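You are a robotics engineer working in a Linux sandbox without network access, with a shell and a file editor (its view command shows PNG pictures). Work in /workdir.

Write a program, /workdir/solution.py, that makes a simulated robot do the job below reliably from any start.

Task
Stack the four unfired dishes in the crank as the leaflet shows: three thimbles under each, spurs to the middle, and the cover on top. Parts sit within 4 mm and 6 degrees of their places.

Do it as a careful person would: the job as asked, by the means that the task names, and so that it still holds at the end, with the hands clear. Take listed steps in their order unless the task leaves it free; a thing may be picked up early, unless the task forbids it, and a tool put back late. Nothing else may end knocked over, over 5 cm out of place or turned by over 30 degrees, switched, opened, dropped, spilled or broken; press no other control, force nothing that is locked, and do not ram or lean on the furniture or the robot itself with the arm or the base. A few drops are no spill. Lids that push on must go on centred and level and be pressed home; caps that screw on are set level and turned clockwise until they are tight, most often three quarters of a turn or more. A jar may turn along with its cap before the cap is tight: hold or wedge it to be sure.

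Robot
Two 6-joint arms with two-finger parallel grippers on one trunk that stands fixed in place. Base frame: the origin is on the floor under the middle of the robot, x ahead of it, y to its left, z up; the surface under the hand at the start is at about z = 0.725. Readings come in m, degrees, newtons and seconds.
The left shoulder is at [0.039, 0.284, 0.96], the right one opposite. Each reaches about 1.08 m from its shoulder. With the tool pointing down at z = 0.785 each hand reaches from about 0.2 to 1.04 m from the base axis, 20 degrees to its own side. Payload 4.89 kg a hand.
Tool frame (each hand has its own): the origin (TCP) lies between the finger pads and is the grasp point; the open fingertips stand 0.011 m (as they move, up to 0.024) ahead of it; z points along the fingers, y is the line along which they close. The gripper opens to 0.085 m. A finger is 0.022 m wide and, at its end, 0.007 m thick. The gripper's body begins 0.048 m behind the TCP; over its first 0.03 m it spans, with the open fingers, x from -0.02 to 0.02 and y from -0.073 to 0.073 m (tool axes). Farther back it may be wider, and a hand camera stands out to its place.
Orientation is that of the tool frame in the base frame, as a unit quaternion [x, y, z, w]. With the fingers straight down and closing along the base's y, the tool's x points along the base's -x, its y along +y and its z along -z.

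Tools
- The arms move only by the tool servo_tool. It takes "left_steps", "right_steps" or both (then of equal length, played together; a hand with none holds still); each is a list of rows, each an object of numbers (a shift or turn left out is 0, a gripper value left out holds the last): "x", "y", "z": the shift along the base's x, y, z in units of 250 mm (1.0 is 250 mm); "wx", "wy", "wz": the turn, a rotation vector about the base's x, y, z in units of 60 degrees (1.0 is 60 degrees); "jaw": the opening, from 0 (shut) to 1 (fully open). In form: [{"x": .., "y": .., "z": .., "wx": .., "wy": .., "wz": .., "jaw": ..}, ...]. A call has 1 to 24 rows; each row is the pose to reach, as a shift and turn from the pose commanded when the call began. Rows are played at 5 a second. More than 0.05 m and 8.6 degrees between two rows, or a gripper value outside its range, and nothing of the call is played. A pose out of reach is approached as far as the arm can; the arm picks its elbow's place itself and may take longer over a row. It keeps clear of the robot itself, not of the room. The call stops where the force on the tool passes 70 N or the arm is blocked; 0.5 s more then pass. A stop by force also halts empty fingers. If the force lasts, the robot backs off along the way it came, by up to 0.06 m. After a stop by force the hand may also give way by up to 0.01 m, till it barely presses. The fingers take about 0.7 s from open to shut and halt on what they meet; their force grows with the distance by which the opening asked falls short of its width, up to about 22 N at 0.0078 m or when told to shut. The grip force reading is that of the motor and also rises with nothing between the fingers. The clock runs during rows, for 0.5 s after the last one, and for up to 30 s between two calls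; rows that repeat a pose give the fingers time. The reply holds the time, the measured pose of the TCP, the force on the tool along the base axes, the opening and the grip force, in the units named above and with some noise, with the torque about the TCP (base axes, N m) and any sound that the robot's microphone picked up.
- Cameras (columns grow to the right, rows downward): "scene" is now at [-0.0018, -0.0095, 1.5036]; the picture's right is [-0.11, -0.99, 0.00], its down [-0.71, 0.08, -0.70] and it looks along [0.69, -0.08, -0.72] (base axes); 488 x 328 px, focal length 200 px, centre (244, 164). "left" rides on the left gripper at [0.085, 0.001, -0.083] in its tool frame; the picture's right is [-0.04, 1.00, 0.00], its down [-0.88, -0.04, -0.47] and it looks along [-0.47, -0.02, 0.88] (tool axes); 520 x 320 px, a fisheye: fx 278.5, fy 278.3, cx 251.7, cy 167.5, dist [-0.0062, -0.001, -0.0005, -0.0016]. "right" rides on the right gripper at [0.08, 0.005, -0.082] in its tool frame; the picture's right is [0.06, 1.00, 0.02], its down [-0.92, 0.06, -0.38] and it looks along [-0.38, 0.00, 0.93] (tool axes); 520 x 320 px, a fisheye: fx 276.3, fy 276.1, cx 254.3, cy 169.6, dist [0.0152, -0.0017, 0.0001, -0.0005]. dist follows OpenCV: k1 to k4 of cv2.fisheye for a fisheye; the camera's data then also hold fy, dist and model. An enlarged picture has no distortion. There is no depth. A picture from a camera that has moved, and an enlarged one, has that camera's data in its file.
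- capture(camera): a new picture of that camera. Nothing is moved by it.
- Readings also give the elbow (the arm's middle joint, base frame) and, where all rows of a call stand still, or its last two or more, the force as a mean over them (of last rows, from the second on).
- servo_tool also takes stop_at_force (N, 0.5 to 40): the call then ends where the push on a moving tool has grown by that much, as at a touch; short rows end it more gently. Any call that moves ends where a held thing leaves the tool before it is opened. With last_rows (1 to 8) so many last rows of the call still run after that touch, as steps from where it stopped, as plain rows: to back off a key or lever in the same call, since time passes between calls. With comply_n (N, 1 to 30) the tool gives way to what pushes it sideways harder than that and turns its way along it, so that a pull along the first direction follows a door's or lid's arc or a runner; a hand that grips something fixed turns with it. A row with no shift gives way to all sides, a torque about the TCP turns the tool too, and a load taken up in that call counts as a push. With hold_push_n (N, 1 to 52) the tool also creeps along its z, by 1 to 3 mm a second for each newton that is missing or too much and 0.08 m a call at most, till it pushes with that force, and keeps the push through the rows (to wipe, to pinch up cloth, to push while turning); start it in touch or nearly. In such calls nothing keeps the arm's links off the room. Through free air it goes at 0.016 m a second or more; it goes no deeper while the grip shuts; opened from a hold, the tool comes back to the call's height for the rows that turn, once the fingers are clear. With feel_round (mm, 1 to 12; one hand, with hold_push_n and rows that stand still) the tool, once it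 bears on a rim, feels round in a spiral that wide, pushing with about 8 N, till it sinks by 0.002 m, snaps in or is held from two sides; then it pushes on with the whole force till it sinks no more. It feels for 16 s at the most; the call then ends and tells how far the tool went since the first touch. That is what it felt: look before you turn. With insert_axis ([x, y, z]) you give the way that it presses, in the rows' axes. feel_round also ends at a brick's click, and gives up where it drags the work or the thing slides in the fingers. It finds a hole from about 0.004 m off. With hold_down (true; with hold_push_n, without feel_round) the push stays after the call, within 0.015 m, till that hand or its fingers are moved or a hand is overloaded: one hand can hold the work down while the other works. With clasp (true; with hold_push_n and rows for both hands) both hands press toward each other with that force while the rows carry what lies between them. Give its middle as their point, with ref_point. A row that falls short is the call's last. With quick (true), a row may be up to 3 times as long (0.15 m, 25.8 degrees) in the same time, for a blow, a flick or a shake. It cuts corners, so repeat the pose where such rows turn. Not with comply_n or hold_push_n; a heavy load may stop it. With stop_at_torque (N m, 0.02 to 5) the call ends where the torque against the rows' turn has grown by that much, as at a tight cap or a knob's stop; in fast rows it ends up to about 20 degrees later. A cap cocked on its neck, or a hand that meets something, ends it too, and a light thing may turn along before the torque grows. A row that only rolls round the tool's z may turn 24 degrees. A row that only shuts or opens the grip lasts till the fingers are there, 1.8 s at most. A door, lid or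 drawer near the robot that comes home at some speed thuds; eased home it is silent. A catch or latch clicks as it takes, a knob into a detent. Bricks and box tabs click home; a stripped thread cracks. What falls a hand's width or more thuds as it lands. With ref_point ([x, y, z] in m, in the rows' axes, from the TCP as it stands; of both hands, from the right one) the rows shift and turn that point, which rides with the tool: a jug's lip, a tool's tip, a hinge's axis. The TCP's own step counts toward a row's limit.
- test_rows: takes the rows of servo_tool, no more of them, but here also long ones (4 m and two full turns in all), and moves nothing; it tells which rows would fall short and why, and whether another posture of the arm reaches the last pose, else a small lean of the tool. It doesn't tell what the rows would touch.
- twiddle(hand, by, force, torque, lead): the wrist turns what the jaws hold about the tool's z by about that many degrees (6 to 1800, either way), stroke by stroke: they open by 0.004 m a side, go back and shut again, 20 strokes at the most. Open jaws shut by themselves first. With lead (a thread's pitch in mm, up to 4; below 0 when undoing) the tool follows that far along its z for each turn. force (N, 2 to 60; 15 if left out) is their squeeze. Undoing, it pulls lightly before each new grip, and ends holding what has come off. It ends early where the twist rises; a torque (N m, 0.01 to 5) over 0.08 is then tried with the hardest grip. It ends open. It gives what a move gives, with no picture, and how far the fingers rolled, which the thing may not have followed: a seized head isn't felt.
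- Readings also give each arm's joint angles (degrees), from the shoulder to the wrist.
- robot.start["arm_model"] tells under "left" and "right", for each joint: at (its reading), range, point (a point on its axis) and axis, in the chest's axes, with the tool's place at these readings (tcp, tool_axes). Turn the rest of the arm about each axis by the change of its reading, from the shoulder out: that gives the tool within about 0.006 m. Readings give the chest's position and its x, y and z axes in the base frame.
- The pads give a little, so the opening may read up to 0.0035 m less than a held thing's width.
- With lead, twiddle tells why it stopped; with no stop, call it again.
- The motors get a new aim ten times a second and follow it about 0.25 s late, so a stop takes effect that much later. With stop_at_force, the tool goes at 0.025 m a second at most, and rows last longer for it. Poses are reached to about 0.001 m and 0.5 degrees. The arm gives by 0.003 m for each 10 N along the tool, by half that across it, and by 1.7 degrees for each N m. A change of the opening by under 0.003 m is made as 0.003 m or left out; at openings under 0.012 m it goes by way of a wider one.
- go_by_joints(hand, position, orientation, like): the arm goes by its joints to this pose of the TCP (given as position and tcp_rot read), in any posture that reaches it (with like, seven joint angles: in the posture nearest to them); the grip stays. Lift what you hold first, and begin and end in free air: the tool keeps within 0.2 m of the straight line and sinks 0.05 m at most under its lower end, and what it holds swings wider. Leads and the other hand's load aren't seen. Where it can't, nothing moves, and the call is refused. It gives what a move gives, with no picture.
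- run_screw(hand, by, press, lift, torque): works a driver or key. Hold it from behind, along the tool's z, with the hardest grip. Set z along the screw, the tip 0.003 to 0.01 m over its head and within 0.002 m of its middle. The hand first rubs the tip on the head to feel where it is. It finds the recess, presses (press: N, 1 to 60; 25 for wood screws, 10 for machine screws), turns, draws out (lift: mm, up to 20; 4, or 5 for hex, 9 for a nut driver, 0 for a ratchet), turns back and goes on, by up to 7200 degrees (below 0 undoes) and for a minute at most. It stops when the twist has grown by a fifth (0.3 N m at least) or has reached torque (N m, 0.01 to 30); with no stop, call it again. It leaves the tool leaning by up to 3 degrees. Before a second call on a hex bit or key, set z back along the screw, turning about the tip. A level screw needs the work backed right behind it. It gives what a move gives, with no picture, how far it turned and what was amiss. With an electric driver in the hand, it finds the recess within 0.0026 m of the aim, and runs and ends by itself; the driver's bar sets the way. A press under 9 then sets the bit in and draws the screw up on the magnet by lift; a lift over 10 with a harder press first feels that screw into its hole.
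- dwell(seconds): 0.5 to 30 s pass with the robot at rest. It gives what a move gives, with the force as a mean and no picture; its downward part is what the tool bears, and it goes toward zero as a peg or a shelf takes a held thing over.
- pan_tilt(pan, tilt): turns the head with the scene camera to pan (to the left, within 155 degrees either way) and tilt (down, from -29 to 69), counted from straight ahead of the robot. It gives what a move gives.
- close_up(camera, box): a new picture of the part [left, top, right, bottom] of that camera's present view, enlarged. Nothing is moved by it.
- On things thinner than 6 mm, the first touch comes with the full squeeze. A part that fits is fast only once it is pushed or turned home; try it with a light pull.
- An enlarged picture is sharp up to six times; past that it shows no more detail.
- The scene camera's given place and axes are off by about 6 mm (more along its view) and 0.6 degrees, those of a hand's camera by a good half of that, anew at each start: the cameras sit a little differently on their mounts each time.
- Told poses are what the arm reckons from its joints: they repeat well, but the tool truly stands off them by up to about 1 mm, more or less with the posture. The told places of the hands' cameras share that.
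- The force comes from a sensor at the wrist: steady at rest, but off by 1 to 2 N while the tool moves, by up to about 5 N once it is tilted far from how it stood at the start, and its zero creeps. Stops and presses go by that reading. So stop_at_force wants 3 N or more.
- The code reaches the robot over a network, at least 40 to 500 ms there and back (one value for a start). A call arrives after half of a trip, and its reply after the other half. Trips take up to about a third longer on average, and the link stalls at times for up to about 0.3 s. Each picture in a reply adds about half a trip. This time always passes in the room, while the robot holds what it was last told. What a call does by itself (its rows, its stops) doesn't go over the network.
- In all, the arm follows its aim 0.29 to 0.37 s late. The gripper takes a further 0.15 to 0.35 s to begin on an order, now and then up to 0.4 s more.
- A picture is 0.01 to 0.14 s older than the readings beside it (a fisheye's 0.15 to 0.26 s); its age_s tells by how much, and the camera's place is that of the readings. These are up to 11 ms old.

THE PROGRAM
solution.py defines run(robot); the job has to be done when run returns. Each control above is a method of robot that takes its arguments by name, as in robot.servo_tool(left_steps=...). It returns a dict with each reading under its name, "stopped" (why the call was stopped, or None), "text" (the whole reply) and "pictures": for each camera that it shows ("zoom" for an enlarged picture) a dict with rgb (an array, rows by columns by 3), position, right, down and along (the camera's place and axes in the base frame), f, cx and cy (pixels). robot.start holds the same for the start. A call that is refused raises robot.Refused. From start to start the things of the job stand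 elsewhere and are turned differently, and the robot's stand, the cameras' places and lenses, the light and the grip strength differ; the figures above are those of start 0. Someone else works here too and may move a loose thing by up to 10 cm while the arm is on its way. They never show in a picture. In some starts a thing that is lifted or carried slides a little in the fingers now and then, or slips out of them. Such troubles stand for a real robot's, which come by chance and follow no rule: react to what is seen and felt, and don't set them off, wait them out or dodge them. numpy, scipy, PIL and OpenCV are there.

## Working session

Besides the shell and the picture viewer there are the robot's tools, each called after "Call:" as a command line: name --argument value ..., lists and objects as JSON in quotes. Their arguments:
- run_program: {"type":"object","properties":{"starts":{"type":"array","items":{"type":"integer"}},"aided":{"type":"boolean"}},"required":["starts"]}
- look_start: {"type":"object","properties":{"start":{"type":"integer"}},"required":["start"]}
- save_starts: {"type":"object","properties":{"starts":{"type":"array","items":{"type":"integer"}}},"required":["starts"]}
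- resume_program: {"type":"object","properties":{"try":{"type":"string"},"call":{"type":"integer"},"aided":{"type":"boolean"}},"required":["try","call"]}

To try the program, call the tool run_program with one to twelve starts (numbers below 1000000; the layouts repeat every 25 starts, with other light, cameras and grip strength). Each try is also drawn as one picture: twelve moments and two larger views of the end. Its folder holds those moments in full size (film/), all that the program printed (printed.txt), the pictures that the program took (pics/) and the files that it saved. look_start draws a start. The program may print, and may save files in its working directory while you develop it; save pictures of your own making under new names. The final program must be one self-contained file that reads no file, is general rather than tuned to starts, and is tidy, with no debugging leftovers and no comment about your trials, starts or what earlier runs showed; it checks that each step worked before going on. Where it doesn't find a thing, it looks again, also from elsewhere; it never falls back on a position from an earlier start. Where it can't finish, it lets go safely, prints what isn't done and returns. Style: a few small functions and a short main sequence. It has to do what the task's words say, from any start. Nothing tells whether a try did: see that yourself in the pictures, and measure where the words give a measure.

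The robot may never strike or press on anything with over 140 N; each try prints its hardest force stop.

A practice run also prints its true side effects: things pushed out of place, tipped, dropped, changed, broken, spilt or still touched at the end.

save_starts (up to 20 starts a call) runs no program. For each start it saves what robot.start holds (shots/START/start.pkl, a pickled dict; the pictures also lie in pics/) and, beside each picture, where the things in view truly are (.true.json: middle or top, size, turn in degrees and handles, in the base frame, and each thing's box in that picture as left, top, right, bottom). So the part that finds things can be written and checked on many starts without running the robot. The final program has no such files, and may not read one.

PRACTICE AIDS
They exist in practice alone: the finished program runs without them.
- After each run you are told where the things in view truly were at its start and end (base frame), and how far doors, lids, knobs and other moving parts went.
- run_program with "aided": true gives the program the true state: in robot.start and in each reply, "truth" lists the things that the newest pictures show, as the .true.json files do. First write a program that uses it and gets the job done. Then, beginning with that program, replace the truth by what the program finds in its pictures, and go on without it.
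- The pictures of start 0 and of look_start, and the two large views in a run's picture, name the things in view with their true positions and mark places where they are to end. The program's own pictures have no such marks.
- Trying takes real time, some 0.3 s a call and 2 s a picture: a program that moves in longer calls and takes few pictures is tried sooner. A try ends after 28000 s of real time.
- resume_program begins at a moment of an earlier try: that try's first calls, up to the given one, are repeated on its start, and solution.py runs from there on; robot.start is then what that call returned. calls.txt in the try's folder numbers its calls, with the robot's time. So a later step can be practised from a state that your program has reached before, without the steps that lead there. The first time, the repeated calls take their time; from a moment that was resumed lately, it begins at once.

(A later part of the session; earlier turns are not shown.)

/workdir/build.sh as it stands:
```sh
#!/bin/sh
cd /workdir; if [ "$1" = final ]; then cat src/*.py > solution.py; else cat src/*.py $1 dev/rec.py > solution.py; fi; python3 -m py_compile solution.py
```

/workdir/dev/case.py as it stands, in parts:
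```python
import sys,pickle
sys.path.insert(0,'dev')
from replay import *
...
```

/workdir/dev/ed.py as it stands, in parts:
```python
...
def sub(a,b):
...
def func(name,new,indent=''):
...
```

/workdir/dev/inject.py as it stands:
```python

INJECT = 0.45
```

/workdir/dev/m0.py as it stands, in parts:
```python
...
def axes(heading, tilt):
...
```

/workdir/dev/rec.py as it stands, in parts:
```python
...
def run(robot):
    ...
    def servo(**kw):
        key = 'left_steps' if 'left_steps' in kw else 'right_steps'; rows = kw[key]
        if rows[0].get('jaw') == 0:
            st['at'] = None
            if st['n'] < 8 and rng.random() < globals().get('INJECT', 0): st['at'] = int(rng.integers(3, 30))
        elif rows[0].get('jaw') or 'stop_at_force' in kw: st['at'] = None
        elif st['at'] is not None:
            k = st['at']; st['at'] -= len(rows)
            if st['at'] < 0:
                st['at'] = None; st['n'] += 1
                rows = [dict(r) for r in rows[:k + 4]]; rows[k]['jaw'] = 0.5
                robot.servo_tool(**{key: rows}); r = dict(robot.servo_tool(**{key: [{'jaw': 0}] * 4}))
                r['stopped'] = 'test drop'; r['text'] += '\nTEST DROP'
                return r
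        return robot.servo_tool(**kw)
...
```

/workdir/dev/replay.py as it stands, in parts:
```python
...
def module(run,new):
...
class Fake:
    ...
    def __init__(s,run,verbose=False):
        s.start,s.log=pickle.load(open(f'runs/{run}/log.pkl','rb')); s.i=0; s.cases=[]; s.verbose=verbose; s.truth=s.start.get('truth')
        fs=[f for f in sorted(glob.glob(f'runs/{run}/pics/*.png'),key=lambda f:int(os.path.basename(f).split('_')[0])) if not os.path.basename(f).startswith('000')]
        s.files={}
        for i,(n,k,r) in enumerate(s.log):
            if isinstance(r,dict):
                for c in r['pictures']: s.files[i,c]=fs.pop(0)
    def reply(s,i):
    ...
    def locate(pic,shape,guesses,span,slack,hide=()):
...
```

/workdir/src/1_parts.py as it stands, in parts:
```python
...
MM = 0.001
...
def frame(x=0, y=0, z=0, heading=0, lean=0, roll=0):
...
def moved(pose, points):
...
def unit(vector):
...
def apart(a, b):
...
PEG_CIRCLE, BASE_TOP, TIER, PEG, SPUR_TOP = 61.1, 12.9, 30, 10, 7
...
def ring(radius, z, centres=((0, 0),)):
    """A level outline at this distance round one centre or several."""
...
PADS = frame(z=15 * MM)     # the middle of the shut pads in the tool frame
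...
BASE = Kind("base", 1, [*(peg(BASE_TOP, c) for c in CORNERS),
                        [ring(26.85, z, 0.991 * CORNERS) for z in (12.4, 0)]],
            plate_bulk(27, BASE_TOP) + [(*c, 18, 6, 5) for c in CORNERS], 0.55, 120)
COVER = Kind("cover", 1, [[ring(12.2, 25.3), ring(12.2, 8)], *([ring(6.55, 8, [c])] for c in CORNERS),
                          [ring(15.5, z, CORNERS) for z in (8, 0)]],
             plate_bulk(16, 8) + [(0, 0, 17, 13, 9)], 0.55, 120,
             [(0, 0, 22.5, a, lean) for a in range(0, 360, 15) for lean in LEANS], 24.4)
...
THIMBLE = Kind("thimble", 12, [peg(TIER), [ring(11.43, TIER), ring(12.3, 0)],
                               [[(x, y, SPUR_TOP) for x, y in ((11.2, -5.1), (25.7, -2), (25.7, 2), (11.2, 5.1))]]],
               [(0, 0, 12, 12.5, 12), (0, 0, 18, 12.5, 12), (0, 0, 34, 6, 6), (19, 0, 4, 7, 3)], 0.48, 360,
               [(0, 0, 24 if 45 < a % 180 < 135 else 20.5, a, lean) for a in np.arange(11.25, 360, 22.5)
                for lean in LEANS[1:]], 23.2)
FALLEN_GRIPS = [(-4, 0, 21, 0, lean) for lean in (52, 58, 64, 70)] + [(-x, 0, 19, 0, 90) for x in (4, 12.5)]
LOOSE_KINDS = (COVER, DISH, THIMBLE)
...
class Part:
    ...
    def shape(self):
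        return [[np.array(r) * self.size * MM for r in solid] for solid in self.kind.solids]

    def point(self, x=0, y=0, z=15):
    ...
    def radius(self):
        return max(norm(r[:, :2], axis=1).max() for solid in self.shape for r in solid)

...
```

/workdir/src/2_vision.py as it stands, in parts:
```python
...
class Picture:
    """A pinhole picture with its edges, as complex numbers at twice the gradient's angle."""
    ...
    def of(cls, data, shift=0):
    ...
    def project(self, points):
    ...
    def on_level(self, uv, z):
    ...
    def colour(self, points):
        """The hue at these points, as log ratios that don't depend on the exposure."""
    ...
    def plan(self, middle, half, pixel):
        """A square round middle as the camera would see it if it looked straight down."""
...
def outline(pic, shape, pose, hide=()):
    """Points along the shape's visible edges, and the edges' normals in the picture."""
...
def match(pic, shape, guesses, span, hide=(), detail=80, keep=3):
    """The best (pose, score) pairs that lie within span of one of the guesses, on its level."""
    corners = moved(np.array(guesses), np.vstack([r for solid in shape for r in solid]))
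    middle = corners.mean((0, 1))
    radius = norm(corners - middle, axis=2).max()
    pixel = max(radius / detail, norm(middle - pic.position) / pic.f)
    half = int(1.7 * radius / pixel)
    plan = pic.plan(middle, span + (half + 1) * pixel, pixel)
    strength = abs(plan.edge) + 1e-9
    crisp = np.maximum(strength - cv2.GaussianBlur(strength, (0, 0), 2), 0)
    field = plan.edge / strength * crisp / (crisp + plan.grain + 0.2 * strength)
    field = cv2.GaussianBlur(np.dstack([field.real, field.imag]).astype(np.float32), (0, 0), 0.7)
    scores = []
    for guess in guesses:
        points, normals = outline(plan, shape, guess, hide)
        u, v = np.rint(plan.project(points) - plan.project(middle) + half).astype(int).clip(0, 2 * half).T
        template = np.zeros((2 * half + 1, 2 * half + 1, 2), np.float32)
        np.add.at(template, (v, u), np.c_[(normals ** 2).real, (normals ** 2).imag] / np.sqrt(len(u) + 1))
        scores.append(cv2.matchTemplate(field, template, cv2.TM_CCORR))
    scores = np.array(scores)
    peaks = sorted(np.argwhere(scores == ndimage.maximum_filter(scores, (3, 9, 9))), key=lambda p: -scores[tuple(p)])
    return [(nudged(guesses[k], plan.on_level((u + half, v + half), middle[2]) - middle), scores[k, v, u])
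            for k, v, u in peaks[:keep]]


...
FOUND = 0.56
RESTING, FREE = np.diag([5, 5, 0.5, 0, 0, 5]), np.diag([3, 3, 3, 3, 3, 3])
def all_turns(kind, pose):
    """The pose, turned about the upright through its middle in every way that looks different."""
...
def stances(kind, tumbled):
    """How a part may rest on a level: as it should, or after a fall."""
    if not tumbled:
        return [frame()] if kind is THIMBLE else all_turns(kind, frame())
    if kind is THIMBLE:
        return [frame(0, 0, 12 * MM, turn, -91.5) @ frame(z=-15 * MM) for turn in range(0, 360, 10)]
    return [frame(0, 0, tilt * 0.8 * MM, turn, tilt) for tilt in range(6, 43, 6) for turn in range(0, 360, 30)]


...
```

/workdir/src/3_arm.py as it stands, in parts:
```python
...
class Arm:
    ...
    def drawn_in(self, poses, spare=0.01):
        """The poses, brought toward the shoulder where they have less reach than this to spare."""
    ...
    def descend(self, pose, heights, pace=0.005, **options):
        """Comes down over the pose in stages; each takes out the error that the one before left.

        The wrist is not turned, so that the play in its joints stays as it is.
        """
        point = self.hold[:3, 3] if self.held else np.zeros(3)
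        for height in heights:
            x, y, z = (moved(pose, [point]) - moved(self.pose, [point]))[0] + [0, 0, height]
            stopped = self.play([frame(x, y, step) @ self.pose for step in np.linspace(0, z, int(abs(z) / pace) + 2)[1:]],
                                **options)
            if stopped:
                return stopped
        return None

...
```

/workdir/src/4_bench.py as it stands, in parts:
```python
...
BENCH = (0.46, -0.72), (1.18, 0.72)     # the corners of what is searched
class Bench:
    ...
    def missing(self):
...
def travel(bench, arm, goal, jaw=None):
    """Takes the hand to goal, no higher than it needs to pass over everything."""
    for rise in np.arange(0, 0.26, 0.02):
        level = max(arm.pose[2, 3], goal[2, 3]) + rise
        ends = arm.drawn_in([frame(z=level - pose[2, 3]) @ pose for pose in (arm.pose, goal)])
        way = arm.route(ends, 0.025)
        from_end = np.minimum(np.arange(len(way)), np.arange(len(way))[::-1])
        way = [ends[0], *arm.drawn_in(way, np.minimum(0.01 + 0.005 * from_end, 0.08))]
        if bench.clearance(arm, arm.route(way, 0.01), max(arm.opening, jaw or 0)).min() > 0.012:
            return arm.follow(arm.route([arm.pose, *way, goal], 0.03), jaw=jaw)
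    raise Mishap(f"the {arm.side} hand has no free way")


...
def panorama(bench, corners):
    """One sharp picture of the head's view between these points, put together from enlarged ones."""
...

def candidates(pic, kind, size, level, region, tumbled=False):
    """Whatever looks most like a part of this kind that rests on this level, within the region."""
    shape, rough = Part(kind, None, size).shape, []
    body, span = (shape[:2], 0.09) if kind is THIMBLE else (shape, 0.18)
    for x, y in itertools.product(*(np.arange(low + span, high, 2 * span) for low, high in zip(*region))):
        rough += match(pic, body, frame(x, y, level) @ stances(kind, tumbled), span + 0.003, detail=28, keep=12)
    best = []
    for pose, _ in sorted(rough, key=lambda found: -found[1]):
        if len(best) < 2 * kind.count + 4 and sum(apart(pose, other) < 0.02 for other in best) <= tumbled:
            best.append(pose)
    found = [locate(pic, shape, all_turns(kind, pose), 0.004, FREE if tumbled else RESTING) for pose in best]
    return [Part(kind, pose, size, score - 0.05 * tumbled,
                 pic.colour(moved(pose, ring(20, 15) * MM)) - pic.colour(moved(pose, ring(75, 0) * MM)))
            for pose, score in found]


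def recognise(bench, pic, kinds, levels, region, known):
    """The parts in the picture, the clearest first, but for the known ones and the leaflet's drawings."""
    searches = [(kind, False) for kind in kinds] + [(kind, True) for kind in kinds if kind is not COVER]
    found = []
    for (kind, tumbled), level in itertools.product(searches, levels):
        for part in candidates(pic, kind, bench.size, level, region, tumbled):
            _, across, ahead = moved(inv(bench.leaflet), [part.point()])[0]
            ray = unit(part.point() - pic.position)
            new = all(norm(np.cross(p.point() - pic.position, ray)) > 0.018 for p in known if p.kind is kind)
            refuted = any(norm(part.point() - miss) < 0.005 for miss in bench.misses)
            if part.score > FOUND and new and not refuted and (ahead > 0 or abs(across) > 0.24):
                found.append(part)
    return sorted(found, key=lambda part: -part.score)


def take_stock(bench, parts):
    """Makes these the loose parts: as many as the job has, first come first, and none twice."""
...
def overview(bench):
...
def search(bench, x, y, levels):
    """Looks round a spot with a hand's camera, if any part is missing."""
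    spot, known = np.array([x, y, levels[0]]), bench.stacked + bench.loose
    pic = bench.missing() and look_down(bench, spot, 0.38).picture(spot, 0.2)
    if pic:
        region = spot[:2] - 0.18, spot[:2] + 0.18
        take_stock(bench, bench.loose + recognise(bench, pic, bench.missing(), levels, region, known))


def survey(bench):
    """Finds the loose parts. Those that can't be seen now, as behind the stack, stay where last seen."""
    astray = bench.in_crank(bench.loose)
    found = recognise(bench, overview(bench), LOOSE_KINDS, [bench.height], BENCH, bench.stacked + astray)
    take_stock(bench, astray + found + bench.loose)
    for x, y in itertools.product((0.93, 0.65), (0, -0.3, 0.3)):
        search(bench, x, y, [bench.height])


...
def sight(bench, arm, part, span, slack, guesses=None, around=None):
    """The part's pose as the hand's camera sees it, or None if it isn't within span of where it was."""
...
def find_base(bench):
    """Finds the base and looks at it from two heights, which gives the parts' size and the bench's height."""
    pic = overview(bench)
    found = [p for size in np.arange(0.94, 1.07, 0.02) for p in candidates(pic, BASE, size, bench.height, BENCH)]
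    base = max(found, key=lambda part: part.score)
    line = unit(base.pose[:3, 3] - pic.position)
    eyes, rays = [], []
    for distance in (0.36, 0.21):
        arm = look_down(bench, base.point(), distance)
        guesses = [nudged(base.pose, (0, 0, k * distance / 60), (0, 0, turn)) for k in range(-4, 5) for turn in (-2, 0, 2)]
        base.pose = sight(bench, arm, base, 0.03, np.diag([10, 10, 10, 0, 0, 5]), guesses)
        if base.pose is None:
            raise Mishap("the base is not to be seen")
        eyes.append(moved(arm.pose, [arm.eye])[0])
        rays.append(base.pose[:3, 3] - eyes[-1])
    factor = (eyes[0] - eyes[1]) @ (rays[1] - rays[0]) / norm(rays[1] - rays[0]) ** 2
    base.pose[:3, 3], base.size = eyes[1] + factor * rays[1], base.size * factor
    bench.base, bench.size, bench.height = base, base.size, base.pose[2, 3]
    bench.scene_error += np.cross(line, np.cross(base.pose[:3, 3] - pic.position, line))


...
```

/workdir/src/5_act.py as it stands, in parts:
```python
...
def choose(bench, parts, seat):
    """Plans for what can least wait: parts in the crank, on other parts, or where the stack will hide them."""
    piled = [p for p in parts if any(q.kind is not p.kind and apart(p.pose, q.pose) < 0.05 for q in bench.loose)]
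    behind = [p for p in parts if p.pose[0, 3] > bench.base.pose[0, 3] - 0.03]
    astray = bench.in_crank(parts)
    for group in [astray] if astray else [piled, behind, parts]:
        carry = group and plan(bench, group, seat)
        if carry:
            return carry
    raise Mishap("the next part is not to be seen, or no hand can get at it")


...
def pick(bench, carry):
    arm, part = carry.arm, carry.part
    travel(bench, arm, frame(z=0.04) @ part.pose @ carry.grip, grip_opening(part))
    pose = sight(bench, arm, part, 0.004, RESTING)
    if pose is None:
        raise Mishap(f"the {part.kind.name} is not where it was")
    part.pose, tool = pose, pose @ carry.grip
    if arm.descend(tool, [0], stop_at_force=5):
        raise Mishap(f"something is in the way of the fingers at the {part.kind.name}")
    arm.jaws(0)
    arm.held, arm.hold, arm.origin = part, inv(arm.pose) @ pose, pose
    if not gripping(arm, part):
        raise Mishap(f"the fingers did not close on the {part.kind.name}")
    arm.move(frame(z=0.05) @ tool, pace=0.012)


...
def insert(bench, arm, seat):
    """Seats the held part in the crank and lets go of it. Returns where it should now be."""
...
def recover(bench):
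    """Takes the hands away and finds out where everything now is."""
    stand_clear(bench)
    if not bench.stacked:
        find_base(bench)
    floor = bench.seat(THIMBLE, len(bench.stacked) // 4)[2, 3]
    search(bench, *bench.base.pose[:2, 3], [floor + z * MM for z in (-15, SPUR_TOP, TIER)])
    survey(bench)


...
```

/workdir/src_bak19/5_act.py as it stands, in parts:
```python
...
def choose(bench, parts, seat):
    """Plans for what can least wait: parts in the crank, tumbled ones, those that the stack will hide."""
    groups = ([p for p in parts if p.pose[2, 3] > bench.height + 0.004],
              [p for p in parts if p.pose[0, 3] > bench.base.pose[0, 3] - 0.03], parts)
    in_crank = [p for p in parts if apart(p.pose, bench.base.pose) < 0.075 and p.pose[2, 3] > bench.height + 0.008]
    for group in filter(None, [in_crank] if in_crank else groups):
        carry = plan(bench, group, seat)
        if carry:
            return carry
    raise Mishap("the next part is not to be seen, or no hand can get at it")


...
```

View /workdir/v/d.png

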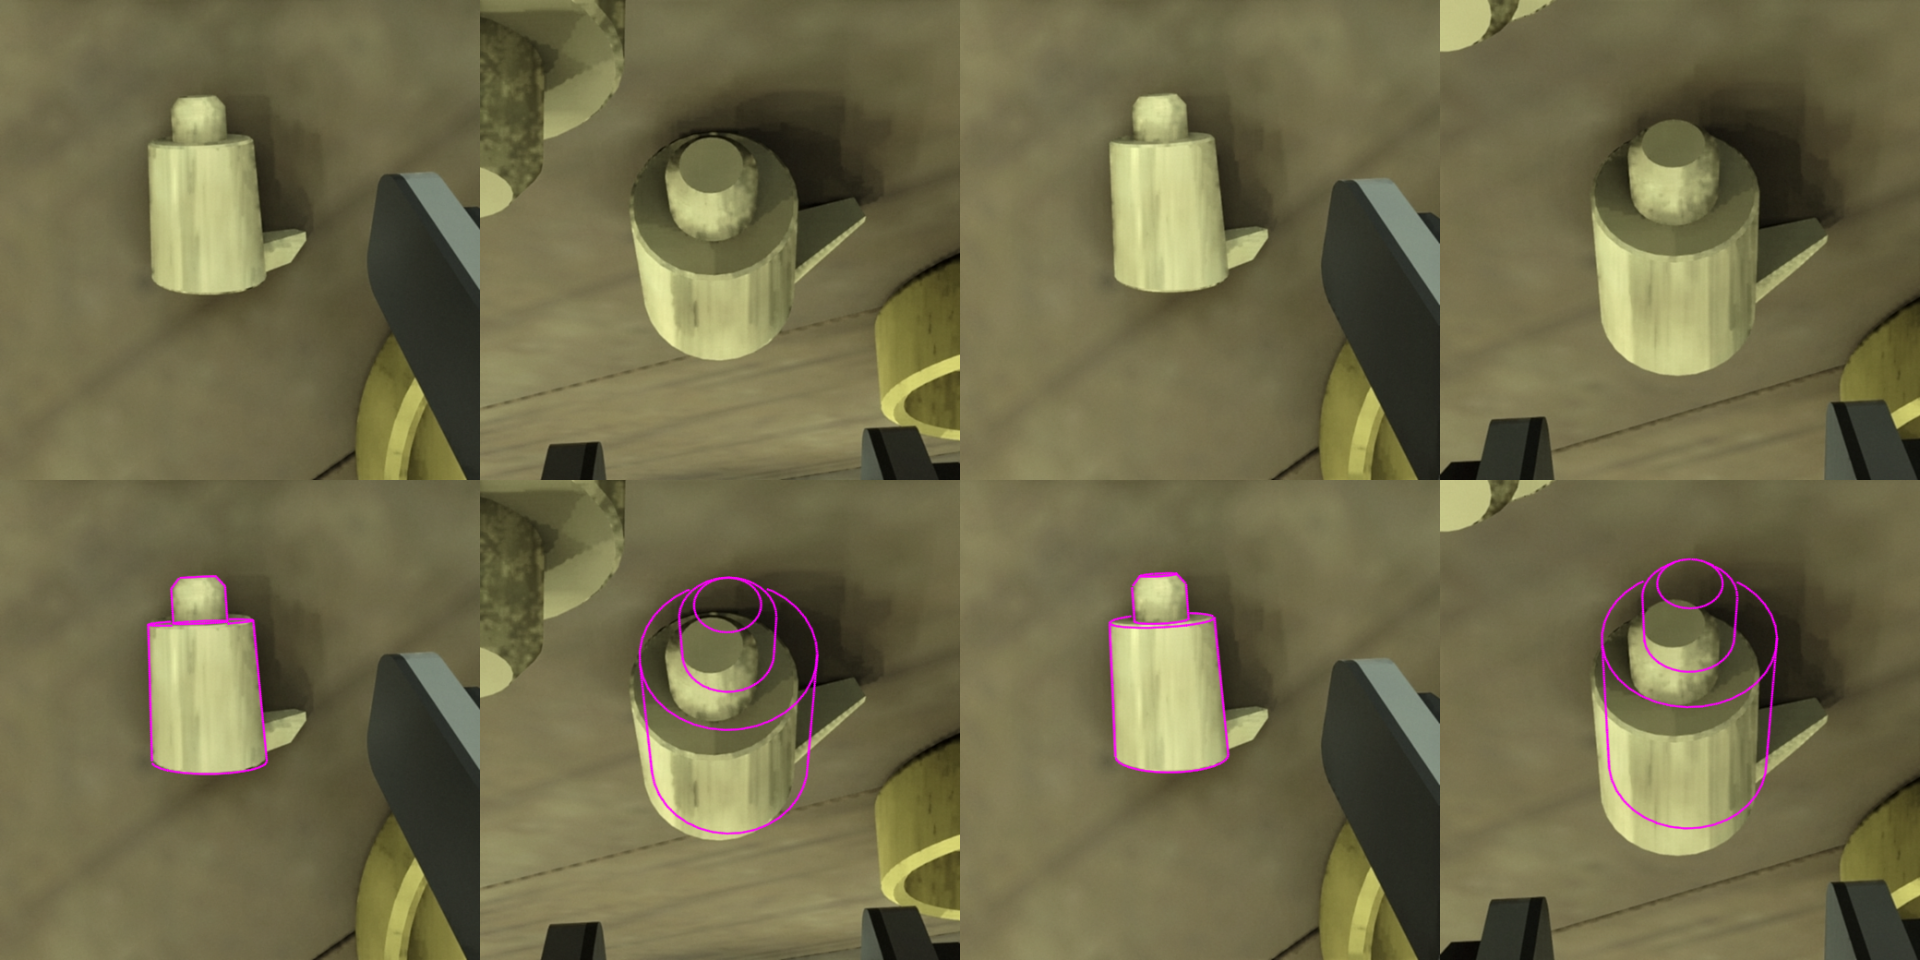

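```bash
cd /workdir && cat > /tmp/e.py <<'E'
import sys; sys.path.insert(0,'dev')
from ed import *
func('plan','''
    def square(self, middle, half, pixel, axes):
        """A square round middle as the camera would see it if it were turned to these axes."""
        n, (x, y, f) = int(2 * half / pixel), axes @ (middle - self.position) / pixel
        u, v = n / 2 - x, n / 2 - y
        fine = np.array([[3 * f, 0, 3 * u + 1], [0, 3 * f, 3 * v + 1], [0, 0, 1]]) @ axes
        rgb = cv2.warpPerspective(self.rgb, fine @ inv(self.matrix), (3 * n, 3 * n),
                                  borderMode=cv2.BORDER_REPLICATE)
        return Picture(cv2.resize(rgb, (n, n), interpolation=cv2.INTER_AREA), self.position, axes, f, (u, v))
''','    ')
sub('''    """The best (pose, score) pairs that lie within span of one of the guesses, on its level."""
''','''    """The best (pose, score) pairs that lie within span of one of the guesses, on its level.

    For a wide span the view is turned straight down, so that the shape has one size all over it.
    """
''')
sub("""    plan = pic.plan(middle, span + (half + 1) * pixel, pixel)
    strength = abs(plan.edge)""","""    view = pic.square(middle, span + (half + 1) * pixel, pixel, np.diag([1, -1, -1]) if span > 0.05 else pic.axes)
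    strength = abs(view.edge)""")
sub("field = plan.edge / strength * crisp / (crisp + plan.grain","field = view.edge / strength * crisp / (crisp + view.grain")
sub("outline(plan, shape","outline(view, shape")
sub("plan.project(points) - plan.project(middle)","view.project(points) - view.project(middle)")
sub("plan.on_level(","view.on_level(")
E
python3 /tmp/e.py; python3 dev/case.py 021_start4 97 177 | head -3;  python3 dev/ev.py 020_start1; sleep 200; cat /tmp/s5.txt
```

```text
97 3.74 [ 894.5 -223.6  735.8] -29.1 -> 0.50 [ 894.6 -223.2  736. ] -28.4
97 0.58 [ 887.2 -215.6  735.8] -29.1 -> 0.14 [ 887.3 -215.5  735.8] -29.2
177 5.65 [ 894.9 -223.   732.9] -88.9 -> 0.70 [ 893.3 -222.3  734.4] -89.1
020_start1 90 thimble inspect 0.71 [0.85 2.72 0.2  0.53]
020_start1 133 thimble inspect 0.69 [1.68 2.6  0.1  0.52]
020_start1 239 thimble take_aim 0.64 [0.86 2.56 0.4  0.55]
020_start1 344 thimble inspect 0.64 [1.58 2.89 0.1  1.42]
020_start1 357 thimble take_aim 0.54 [1.2  2.64 0.5  1.42]
020_start1 377 thimble take_aim 0.55 [0.64 1.69 1.1  1.48]
020_start1 439 cover look_at 0.26 None
base find_base       2 [0.87 0.87] 
base take_aim        3 [0.9  0.91] 
cover check_hold     2 [0.86 0.86] 
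cover inspect        1 [0.92 0.92] 
cover look_at        2 [0.26 0.59] 
cover pick           1 [0.87 0.87] 
dish check_hold      8 [0.86 0.89] [1.09 1.57 0.   0.96]
dish inspect         4 [0.92 0.96] [1.7  1.72 0.   0.54]
dish look_at         4 [0.94 0.98] [1.29 1.98 0.   0.73]
dish pick            4 [0.94 0.97] [1.17 1.37 0.   0.72]
thimble check_hold   25 [0.68 0.75] [1.28 2.16 0.9  0.88]
thimble inspect      36 [0.63 0.69] [2.19 2.89 2.2  1.48]
thimble look_at      13 [0.77 0.84] [1.41 2.1  0.6  0.77]
thimble pick         13 [0.68 0.74] [1.5  2.08 0.8  0.78]
thimble take_aim     19 [0.54 0.68] [1.64 2.64 2.8  1.48]
71.0853750705719
```

```bash
cd /workdir && grep "look_at cover" v/log/020_start1.txt; python3 dev/case.py 020_start1 469; cat /tmp/s5.txt; tail -3 v/log/021_start5.txt
```

```text
#439 look_at cover l s=0.29 [865.2  16.6 735.5] -55.3 d [-18.9  17.3  19.5] [  0.9   0.9 -60.9]
#469 look_at cover l s=0.93 [815.1  26.3 717. ] 1.8 d [ 0.6 -1.   1. ] [-0.2  0.2  0.3]
469 9.04 [815.   26.5 716. ] 1.4 -> 0.92 [815.1  26.3 717. ] 1.8
469 5.63 [816.1  24.8 722. ] 1.4 -> 0.93 [815.1  26.3 717. ] 1.8
469 5.55 [817.3  30.3 728. ] 1.4 -> 0.56 [817.2  30.6 727.5] 1.7
469 4.74 [817.1  23.1 728. ] 1.4 -> 0.53 [816.4  24.5 723.8] 1.5
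469 4.59 [811.4  26.6 728. ] 1.4 -> 0.47 [811.2  26.7 726.6] 1.6
469 4.09 [808.7  27.2 734. ] 1.4 -> 0.45 [809.4  26.8 731.2] 1.9
  #267 t=779.8 l [622.5   7.5 754.5] F [0.4, 0.3, 0.5] w 0.0364 
  #268 t=782.4 l [622.5   7.6 754.6] F [0.3, 0.0, 0.4] w 0.0244 
  #269 t=784.7 l [622.3   7.1 804.1] F [0.7, 0.3, -0.2]
```

View /workdir/v/d.png

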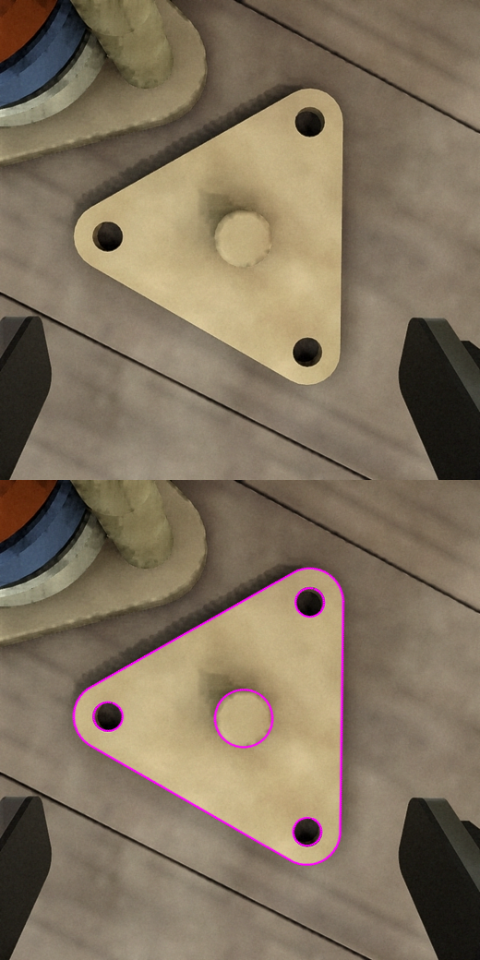

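```bash
cd /workdir && for i in $(seq 56); do test -s /tmp/s5.txt && break; sleep 10; done; cat /tmp/s5.txt; tail -1 v/log/021_start5.txt; ls v/ov/021_start5 | grep surv
```

```text
--- 021_start5
calib True [0.2 1.6 4. ] calib True [ 2.6  0.5 -6.2] size 1.0466 height 0.7190 #50 survey n=17 t0.77 t0.74 t0.72
 |#53 0tr -146/25 1.2 |#77 1tl -79/25 0.9 |#98 2tl -34/25 0.9 |#127 3dr 90/26 [#147 take_aim 0.06] 0.8 |#167 4tl -169/25
!! #173 MISHAP the left hand did not get there: test drop
#198 survey n=13 t0.77 t0.74 t0.71
 |#203 4tl -169/25 0.7 |#223 5tl -34/25
!! #236 MISHAP the left hand did not get there: stopped in row 7 (left hand): the held thing left the tool; the commanded pose is now the measured one
#259 survey n=12 t0.71 t0.71 t0.66
 |#264 5tl -34/25
!! #270 MISHAP the left hand did not get there: test drop
#293 survey n=12 t0.71 t0.71 t0.66
 |#299 5tl -146/26 -0.6 |#328 6tr 34/25 6.7 2.0 |#362 7dl 0/25
!! #369 MISHAP the left hand did not get there: test drop
#392 survey n=10 t0.71 d0.60 t0.66
 [#397 look_at 0.16]
!! #397 MISHAP the dish is not where it was
#422 survey n=10 t0.71 d0.60 t0.66
 [#427 look_at 0.16]
!! #427 MISHAP the dish is not where it was
#452 survey n=10 t0.71 d0.61 t0.66
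 [#457 look_at 0.16]
!! #457 MISHAP the dish is not where it was
#482 survey n=10 t0.71 d0.61 t0.66

!! #482 MISHAP the next part is not to be seen, or no hand can get at it
#498 survey n=10 t0.71 d0.61 t0.66

!! #498 MISHAP the next part is not to be seen, or no hand can get at it
#514 survey n=10 t0.70 d0.58 t0.66
 [#519 look_at 0.17]
!! #519 MISHAP the dish is not where it was
#566 survey n=9 t0.72 t0.71 t0.66

!! #566 MISHAP the next part is not to be seen, or no hand can get at it
#588 survey n=10 t0.71 d0.61 t0.66

!! #588 MISHAP the next part is not to be seen, or no hand can get at it
#604 survey n=10 t0.71 d0.61 t0.66

!! #604 MISHAP the next part is not to be seen, or no hand can get at it

!! #604 MISHAP a dish could not be stacked

Not done, a dish could not be stacked. Left to stack: {'cover': 1, 'dish': 3, 'thimble': 6}
survey198.png
survey259.png
survey293.png
survey392.png
survey422.png
survey452.png
survey482.png
survey498.png
survey50.png
survey514.png
survey566.png
survey588.png
survey604.png
```

```bash
cd /workdir && sed -n '/^== #223 /,/^!! #236/p' v/log/021_start5.txt | cut -c1-150; python3 - <<'E'
import sys
sys.path.insert(0,'dev')
from replay import *
R=Fake('021_start5')
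i=[i for i in range(369,392) if R.log[i][0]=='close_up' and R.log[i][1]['camera']!='scene'][0]
print([t for t in R.log[i][2]['truth'] if t['tilt']>3])
a=Image.open(R.files[i,'zoom']).convert('RGB'); b=Image.open('v/ov/021_start5/survey392.png').crop((400,0,1000,450)).resize((1000,750))
im=Image.new('RGB',(1750,750)); im.paste(a.resize((750,750)),(0,0)); im.paste(b,(750,0)); im.save('v/d.png')
E
```

```text
== #223 n=5 thimble left cost 17.8 final True rel -33.8 lean 25 head -63.2->-85.5 goal [761.6 184.3 763.9] -51.7
  #224 t=625.5 l [719.4 386.3 794.7] F [0.2, -0.2, 1.0] w 0.0364 
#225 pick thimble l s=0.84 [722.6 380.4 719.6] -29.6 d [-0.1 -0.2  0.1] [-0.   0.  -0.2]
  #226 t=629.1 l [720.5 385.5 754.4] F [0.7, 0.1, 1.3] w 0.0364 
  #227 t=631.5 l [720.5 385.5 754.5] F [0.5, -0.1, 1.5] w 0.0244 
  #228 t=633.9 l [719.3 386.1 804.8] F [0.4, 0.0, 0.3] w 0.0244 
  #229 t=637.0 l [757.9 234.4 825.5] F [0.5, 0.5, -0.2] w 0.0244 
#230 check_hold thimble l s=0.78 [758.4 228.6 790.5] -51.9 d [ 0.5 -0.1 -0.2] [-0.3  0.7 -0.6]
#231 take_aim thimble l s=0.74 [762.5 183.8 733.8] -52.1 d [-0.4 -1.6 -0.5] [0. 0. 0.]
  #232 t=640.9 l [761.4 189.3 825.3] F [0.3, 0.2, 0.4] w 0.0244 
  #233 t=645.5 l [761.6 190.1 818.6] F [0.6, 0.1, 0.8] w 0.0232 TEST DROP
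#234 check_hold thimble l s=0.73 [762.9 183.5 765.1] -51.7 d [  0.5  -0.9 -18.5] [ 0.4 -0.3  0.4]
  #235 t=649.2 l [761.2 191.2 843.8] F [0.9, 0.5, -0.2] w 0.0232 
  #236 t=651.3 l [755.7 245.1 844. ] F [0.7, 0.0, 0.2] w 0.0 stopped in row 7 (left hand): the held thing left the tool; the commanded pose is now the
!! #236 MISHAP the left hand did not get there: stopped in row 7 (left hand): the held thing left the tool; the commanded pose is now the measured one
[{'name': 'kiln thimble', 'centre': [0.766, 0.176, 0.756], 'size': [0.04, 0.026, 0.042], 'yaw': -51.0, 'tilt': 6, 'foot_top_z': [0.732, 0.779]}, {'name': 'unfired dish', 'centre': [0.768, 0.211, 0.768], 'size': [0.099, 0.099, 0.021], 'yaw': 123.0, 'tilt': 70, 'foot_top_z': [0.702, 0.835]}, {'name': 'kiln thimble', 'centre': [0.693, 0.276, 0.73], 'size': [0.04, 0.026, 0.042], 'yaw': 142.0, 'tilt': 92, 'foot_top_z': [0.709, 0.75]}, {'name': 'kiln thimble', 'centre': [0.766, 0.172, 0.787], 'size': [0.04, 0.026, 0.042], 'yaw': -52.0, 'tilt': 6, 'foot_top_z': [0.764, 0.811]}, {'name': 'kiln thimble', 'centre': [0.629, 0.351, 0.73], 'size': [0.04, 0.026, 0.042], 'yaw': -134.0, 'tilt': 92, 'foot_top_z': [0.709, 0.75]}]
```

View /workdir/v/d.png

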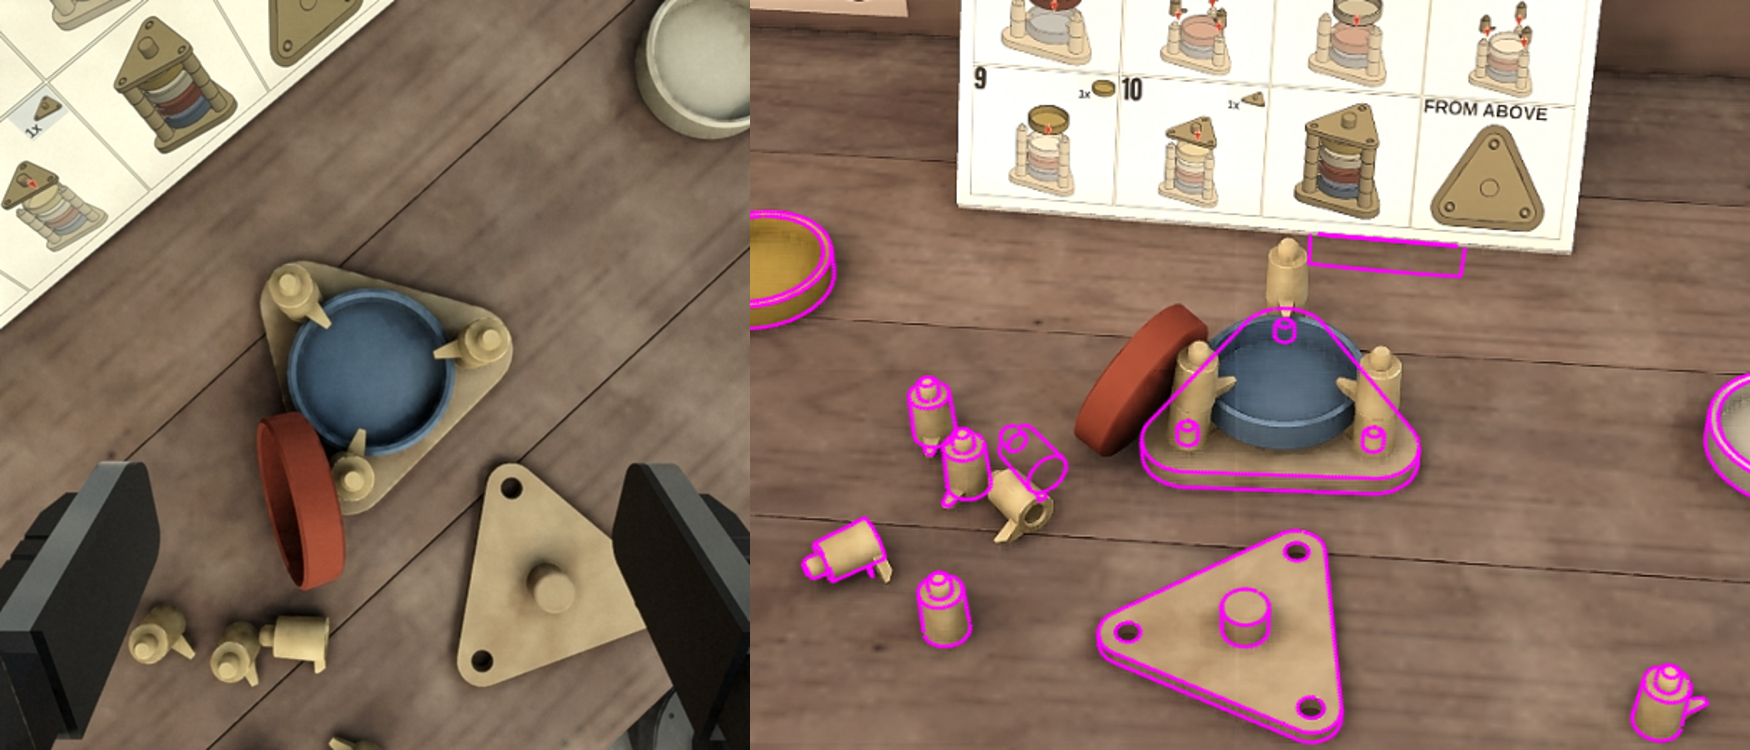

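```bash
cd /workdir && cat > /tmp/e.py <<'E'
import sys; sys.path.insert(0,'dev')
from ed import *
sub("""        return [[np.array(r) * self.size * MM for r in solid] for solid in self.kind.solids]
""",'''        """The solids in metres. A fallen thimble's spur may point anywhere and is left out."""
        solids = self.kind.solids[:2] if self.fallen else self.kind.solids
        return [[np.array(r) * self.size * MM for r in solid] for solid in solids]
''')
sub("""        return max(norm(r[:, :2], axis=1).max() for solid in self.shape for r in solid)""",
"""        return max(np.hypot(x, y) + radius for x, y, _, radius, _ in self.kind.bulk) * self.size * MM""")
sub("for lean in (52, 58, 64, 70)]","for lean in (58, 64, 70)]")
sub("""    return [frame(0, 0, tilt * 0.8 * MM, turn, tilt) for tilt in range(6, 43, 6) for turn in range(0, 360, 30)]""",
"""    return [frame(0, 0, 46 * MM * np.sin(np.radians(tilt)), turn, tilt)
            for tilt in range(6, 90, 6) for turn in np.linspace(0, 360, 6 + tilt // 2, endpoint=False)]""")
func('candidates','''
def candidates(pic, kind, size, level, region, tumbled=False):
    """Whatever looks most like a part of this kind that rests on this level, within the region."""
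    ways = np.array(stances(kind, tumbled))
    shape, rough, best = Part(kind, ways[0], size).shape, [], []
    body, span = (shape[:2], 0.09) if kind is THIMBLE else (shape, 0.09 if tumbled else 0.18)
    for x, y in itertools.product(*(np.arange(low + span, high, 2 * span) for low, high in zip(*region))):
        edge_on = ways[:, :3, 2] @ unit(pic.position - (x, y, level)) < 0.25
        guesses = frame(x, y, level) @ (ways if kind is THIMBLE else ways[~edge_on])
        rough += match(pic, body, guesses, span + 0.003, detail=28, keep=12)
    for pose, _ in sorted(rough, key=lambda found: -found[1]):
        if len(best) < 2 * kind.count + 4 and sum(apart(pose, other) < 0.02 for other in best) <= tumbled:
            best.append(pose)
    found = [locate(pic, shape, all_turns(kind, pose), 0.004, FREE if tumbled else RESTING) for pose in best]
    return [Part(kind, pose, size, score - 0.05 * tumbled,
                 pic.colour(moved(pose, ring(20, 15) * MM)) - pic.colour(moved(pose, ring(75, 0) * MM)))
            for pose, score in found]
''')
sub("""            refuted = any(norm(part.point() - miss) < 0.005 for miss in bench.misses)
            if part.score > FOUND and new and not refuted and""","""            part.score -= 0.1 * sum(norm(part.point() - miss) < 0.015 for miss in bench.misses)
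            if part.score > FOUND and new and""")
sub('''    for rise in np.arange(0, 0.26, 0.02):
        level = max(arm.pose[2, 3], goal[2, 3]) + rise
        ends = arm.drawn_in([frame(z=level - pose[2, 3]) @ pose for pose in (arm.pose, goal)])''',
'''    lowest = (min if arm.held else max)(arm.pose[2, 3], goal[2, 3])
    for level in lowest + np.arange(0, 0.32, 0.02):
        ends = arm.drawn_in([frame(z=max(level - pose[2, 3], 0)) @ pose for pose in (arm.pose, goal)])''')
sub("point = self.hold[:3, 3] if self.held else np.zeros(3)","point = (self.hold if self.held else PADS)[:3, 3]")
sub("pose = sight(bench, arm, part, 0.004, RESTING)","pose = sight(bench, arm, part, 0.004, FREE)")
sub("[floor + z * MM for z in (-15, SPUR_TOP, TIER)])","[floor + z * MM for z in (-15, SPUR_TOP, TIER)] + [bench.height])")
sub("""    piled = [p for p in parts if any(q.kind is not p.kind and apart(p.pose, q.pose) < 0.05 for q in bench.loose)]
""","""    others = [q for q in bench.loose if q not in parts]
    tumbled = [p for p in parts if p.fallen or any(apart(p.pose, q.pose) < 0.05 for q in others)]
""")
sub("[piled, behind, parts]","[tumbled, behind, parts]")
sub("parts in the crank, on other parts, or where the stack will hide them.","parts in the crank, tumbled ones, those that the stack will hide.")
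E
python3 /tmp/e.py; cat > dev/sv3.py <<'E'
"""sv3.py RUN CALL KIND : tumbled candidates in the panorama that ends at CALL and in the hand picture before it"""
import sys,pickle
sys.path.insert(0,'dev')
from replay import *
M=module(None,True); run=sys.argv[1]; R=Fake(run); call=int(sys.argv[2]); kind=getattr(M,sys.argv[3])
R.i=j=max(i for i in range(call) if R.log[i][0]=='capture'); b=M.Bench(R)
pic=M.panorama(b,[(x,y,0.72) for x in (0.46,1.18) for y in (-0.72,0.72)]); truth=R.truth
tb=[t for t in R.start['truth'] if 'base' in t['name']][0]; size=tb['size'][0]/0.1595; h=tb['foot_top_z'][0]
print([(t['name'],t['centre'],t['tilt']) for t in truth if t['tilt']>3])
j=max(i for i in range(j) if R.log[i][0]=='close_up' and R.log[i][1]['camera']!='scene'); hand=M.Picture.of(R.reply(j)['pictures']['zoom']); c=np.array(tb['centre'][:2])
for pic,region in ((pic,M.BENCH),(hand,(c-.18,c+.18))):
    t0=time.time(); ps=sorted(M.candidates(pic,kind,size,h,region,True),key=lambda p:-p.score)
    print('%.0fs'%(time.time()-t0),*['%.2f%s/%.0f'%(p.score,(p.point(z=10)*1000).round().astype(int),np.degrees(np.arccos(p.pose[2,2]))) for p in ps[:12]])
E
python3 dev/sv3.py 021_start5 392 DISH; python3 dev/sv3.py 021_start5 392 THIMBLE
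```

```text
[('kiln thimble', [0.766, 0.176, 0.756], 6), ('unfired dish', [0.768, 0.211, 0.768], 70), ('kiln thimble', [0.693, 0.276, 0.73], 92), ('kiln thimble', [0.766, 0.172, 0.787], 6), ('kiln thimble', [0.629, 0.351, 0.73], 92)]
24s 0.89[ 835 -163  734]/1 0.68[ 836 -163  736]/4 0.66[865 502 735]/3 0.65[868 503 735]/3 0.43[ 804 -160  768]/80 0.35[ 802 -155  766]/72 0.34[1188  394  767]/84 0.33[1169  421  765]/61 0.28[1160  418  763]/56 0.21[1188  490  767]/77 0.20[1190  488  767]/83 0.19[1190  447  766]/84
4s 0.51[805 139 740]/11 0.42[804 138 753]/34 0.38[1010   24  761]/50 0.32[1009   26  764]/55 0.29[997 310 767]/73 0.25[1003  206  745]/18 0.21[1008  -29  767]/77 0.18[639 134 745]/18 0.16[647 125 760]/48
[('kiln thimble', [0.766, 0.176, 0.756], 6), ('unfired dish', [0.768, 0.211, 0.768], 70), ('kiln thimble', [0.693, 0.276, 0.73], 92), ('kiln thimble', [0.766, 0.172, 0.787], 6), ('kiln thimble', [0.629, 0.351, 0.73], 92)]
14s 0.77[646 359 732]/92 0.77[647 359 732]/92 0.77[647 359 732]/92 0.77[647 359 732]/92 0.64[1053  149  732]/91 0.63[607 294 732]/96 0.63[607 294 732]/96 0.62[1041  147  731]/92 0.58[1033  356  733]/93 0.57[717 315 732]/91 0.57[717 315 732]/91 0.56[696 273 732]/91
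7s 0.68[690 270 733]/90 0.68[690 270 733]/90 0.67[689 270 733]/89 0.49[998 197 733]/91 0.47[999 197 732]/91 0.44[996 230 732]/91 0.43[776  64 732]/91 0.42[691  73 732]/92 0.42[1000  247  732]/91 0.41[1000  247  732]/91 0.40[826 200 732]/90 0.40[1000  319  732]/92
```

```bash
cd /workdir && cat > /tmp/e.py <<'E'
import sys; sys.path.insert(0,'dev')
from ed import *
func('candidates','''
def candidates(pic, kind, size, level, region, tumbled=False):
    """What looks roughly like a part of this kind that rests on this level within the region, the best first."""
    ways = np.array(stances(kind, tumbled))
    shape, rough, parts = Part(kind, ways[0], size).shape, [], []
    span = 0.09 if tumbled or kind is THIMBLE else 0.18
    for x, y in itertools.product(*(np.arange(low + span, high, 2 * span) for low, high in zip(*region))):
        facing = ways[:, :3, 2] @ unit(pic.position - (x, y, level)) > 0.2
        body, poses = (shape[:2], ways) if kind is THIMBLE else (shape, ways[facing])
        rough += match(pic, body, frame(x, y, level) @ poses, span + 0.003, detail=28, keep=12)
    for pose, _ in sorted(rough, key=lambda found: -found[1])[:200]:
        if sum(apart(pose, other.pose) < 0.02 for other in parts) <= tumbled:
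            parts.append(Part(kind, pose, size))
    return parts


def examine(pic, part, slack):
    """Gives a candidate its exact pose, its score, and its colour against what it stands on."""
    part.pose, part.score = locate(pic, part.shape, all_turns(part.kind, part.pose), 0.004, slack)
    inside, around = (pic.colour(moved(part.pose, circle * MM)) for circle in (ring(20, 15), ring(75, 0)))
    part.colour = inside - around
    return part


def is_new(bench, pic, part, known):
    """Whether a candidate is neither one of the known parts nor a drawing on the leaflet."""
    _, across, ahead = moved(inv(bench.leaflet), [part.point()])[0]
    ray = unit(part.point() - pic.position)
    gaps = [norm(np.cross(other.point() - pic.position, ray)) for other in known if other.kind is part.kind]
    return min(gaps, default=1) > 0.018 and (ahead > 0 or abs(across) > 0.24)
''')
func('recognise','''
def recognise(bench, pic, levels, region, known):
    """The parts in the picture besides the known ones, the clearest first."""
    found = []
    for kind, tumbled, level in itertools.product(LOOSE_KINDS, (False, True), levels):
        sought = kind.count - sum(part.kind is kind for part in known)
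        if sought and not (tumbled and kind is COVER):
            rough = candidates(pic, kind, bench.size, level, region, tumbled)
            for part in [p for p in rough if is_new(bench, pic, p, known)][:2 * sought + 6]:
                examine(pic, part, FREE if tumbled else RESTING)
                part.score -= 0.05 * tumbled + 0.1 * sum(norm(part.point() - miss) < 0.015 for miss in bench.misses)
                found.append(part)
    return sorted((part for part in found if part.score > FOUND), key=lambda part: -part.score)
''')
sub("recognise(bench, pic, bench.missing(), levels, region, known)","recognise(bench, pic, levels, region, known)")
sub("""    found = recognise(bench, overview(bench), LOOSE_KINDS, [bench.height], BENCH, bench.stacked + astray)
    take_stock(bench, astray + found + bench.loose)""","""    found = recognise(bench, overview(bench), [bench.height], BENCH, bench.stacked + astray)
    take_stock(bench, astray + [part for part in found if part.score > FOUND + 0.05] + bench.loose + found)""")
sub("""    found = [p for size in np.arange(0.94, 1.07, 0.02) for p in candidates(pic, BASE, size, bench.height, BENCH)]
    base = max(found, key=lambda part: part.score)""","""    rough = [p for size in np.arange(0.94, 1.07, 0.02) for p in candidates(pic, BASE, size, bench.height, BENCH)[:6]]
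    base = max((examine(pic, part, RESTING) for part in rough), key=lambda part: part.score)""")
E
python3 /tmp/e.py; sed -i 's/ps=sorted(M.candidates(pic,kind,size,h,region,True),key/ps=sorted([M.examine(pic,p,M.FREE) for p in M.candidates(pic,kind,size,h,region,True)[:30]],key/' dev/sv3.py; python3 dev/sv3.py 021_start5 392 DISH
```

```text
[('kiln thimble', [0.766, 0.176, 0.756], 6), ('unfired dish', [0.768, 0.211, 0.768], 70), ('kiln thimble', [0.693, 0.276, 0.73], 92), ('kiln thimble', [0.766, 0.172, 0.787], 6), ('kiln thimble', [0.629, 0.351, 0.73], 92)]
25s 0.82[ 835 -163  734]/1 0.73[ 836 -163  736]/4 0.71[865 502 736]/3 0.64[870 501 734]/5 0.51[856 489 739]/12 0.46[849 494 744]/19 0.45[ 807 -155  766]/78 0.41[ 816 -158  751]/28 0.39[1188  394  767]/84 0.37[1170  422  764]/61 0.37[1140  415  766]/67 0.35[1034  117  748]/23
4s 0.47[804 138 753]/34 0.45[805 138 755]/35 0.41[1008   23  761]/48 0.40[1004   29  763]/54 0.36[993 300 768]/77 0.34[997 310 767]/73 0.26[1009  -30  767]/77 0.24[638 129 748]/24 0.23[639 134 745]/18 0.18[975 311 763]/54
```

```bash
cd /workdir && sed -i 's/rng.integers(3, 30)/rng.integers(2, 18)/' dev/rec.py && ./build.sh dev/inject.py
```

```text
(no output)
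```

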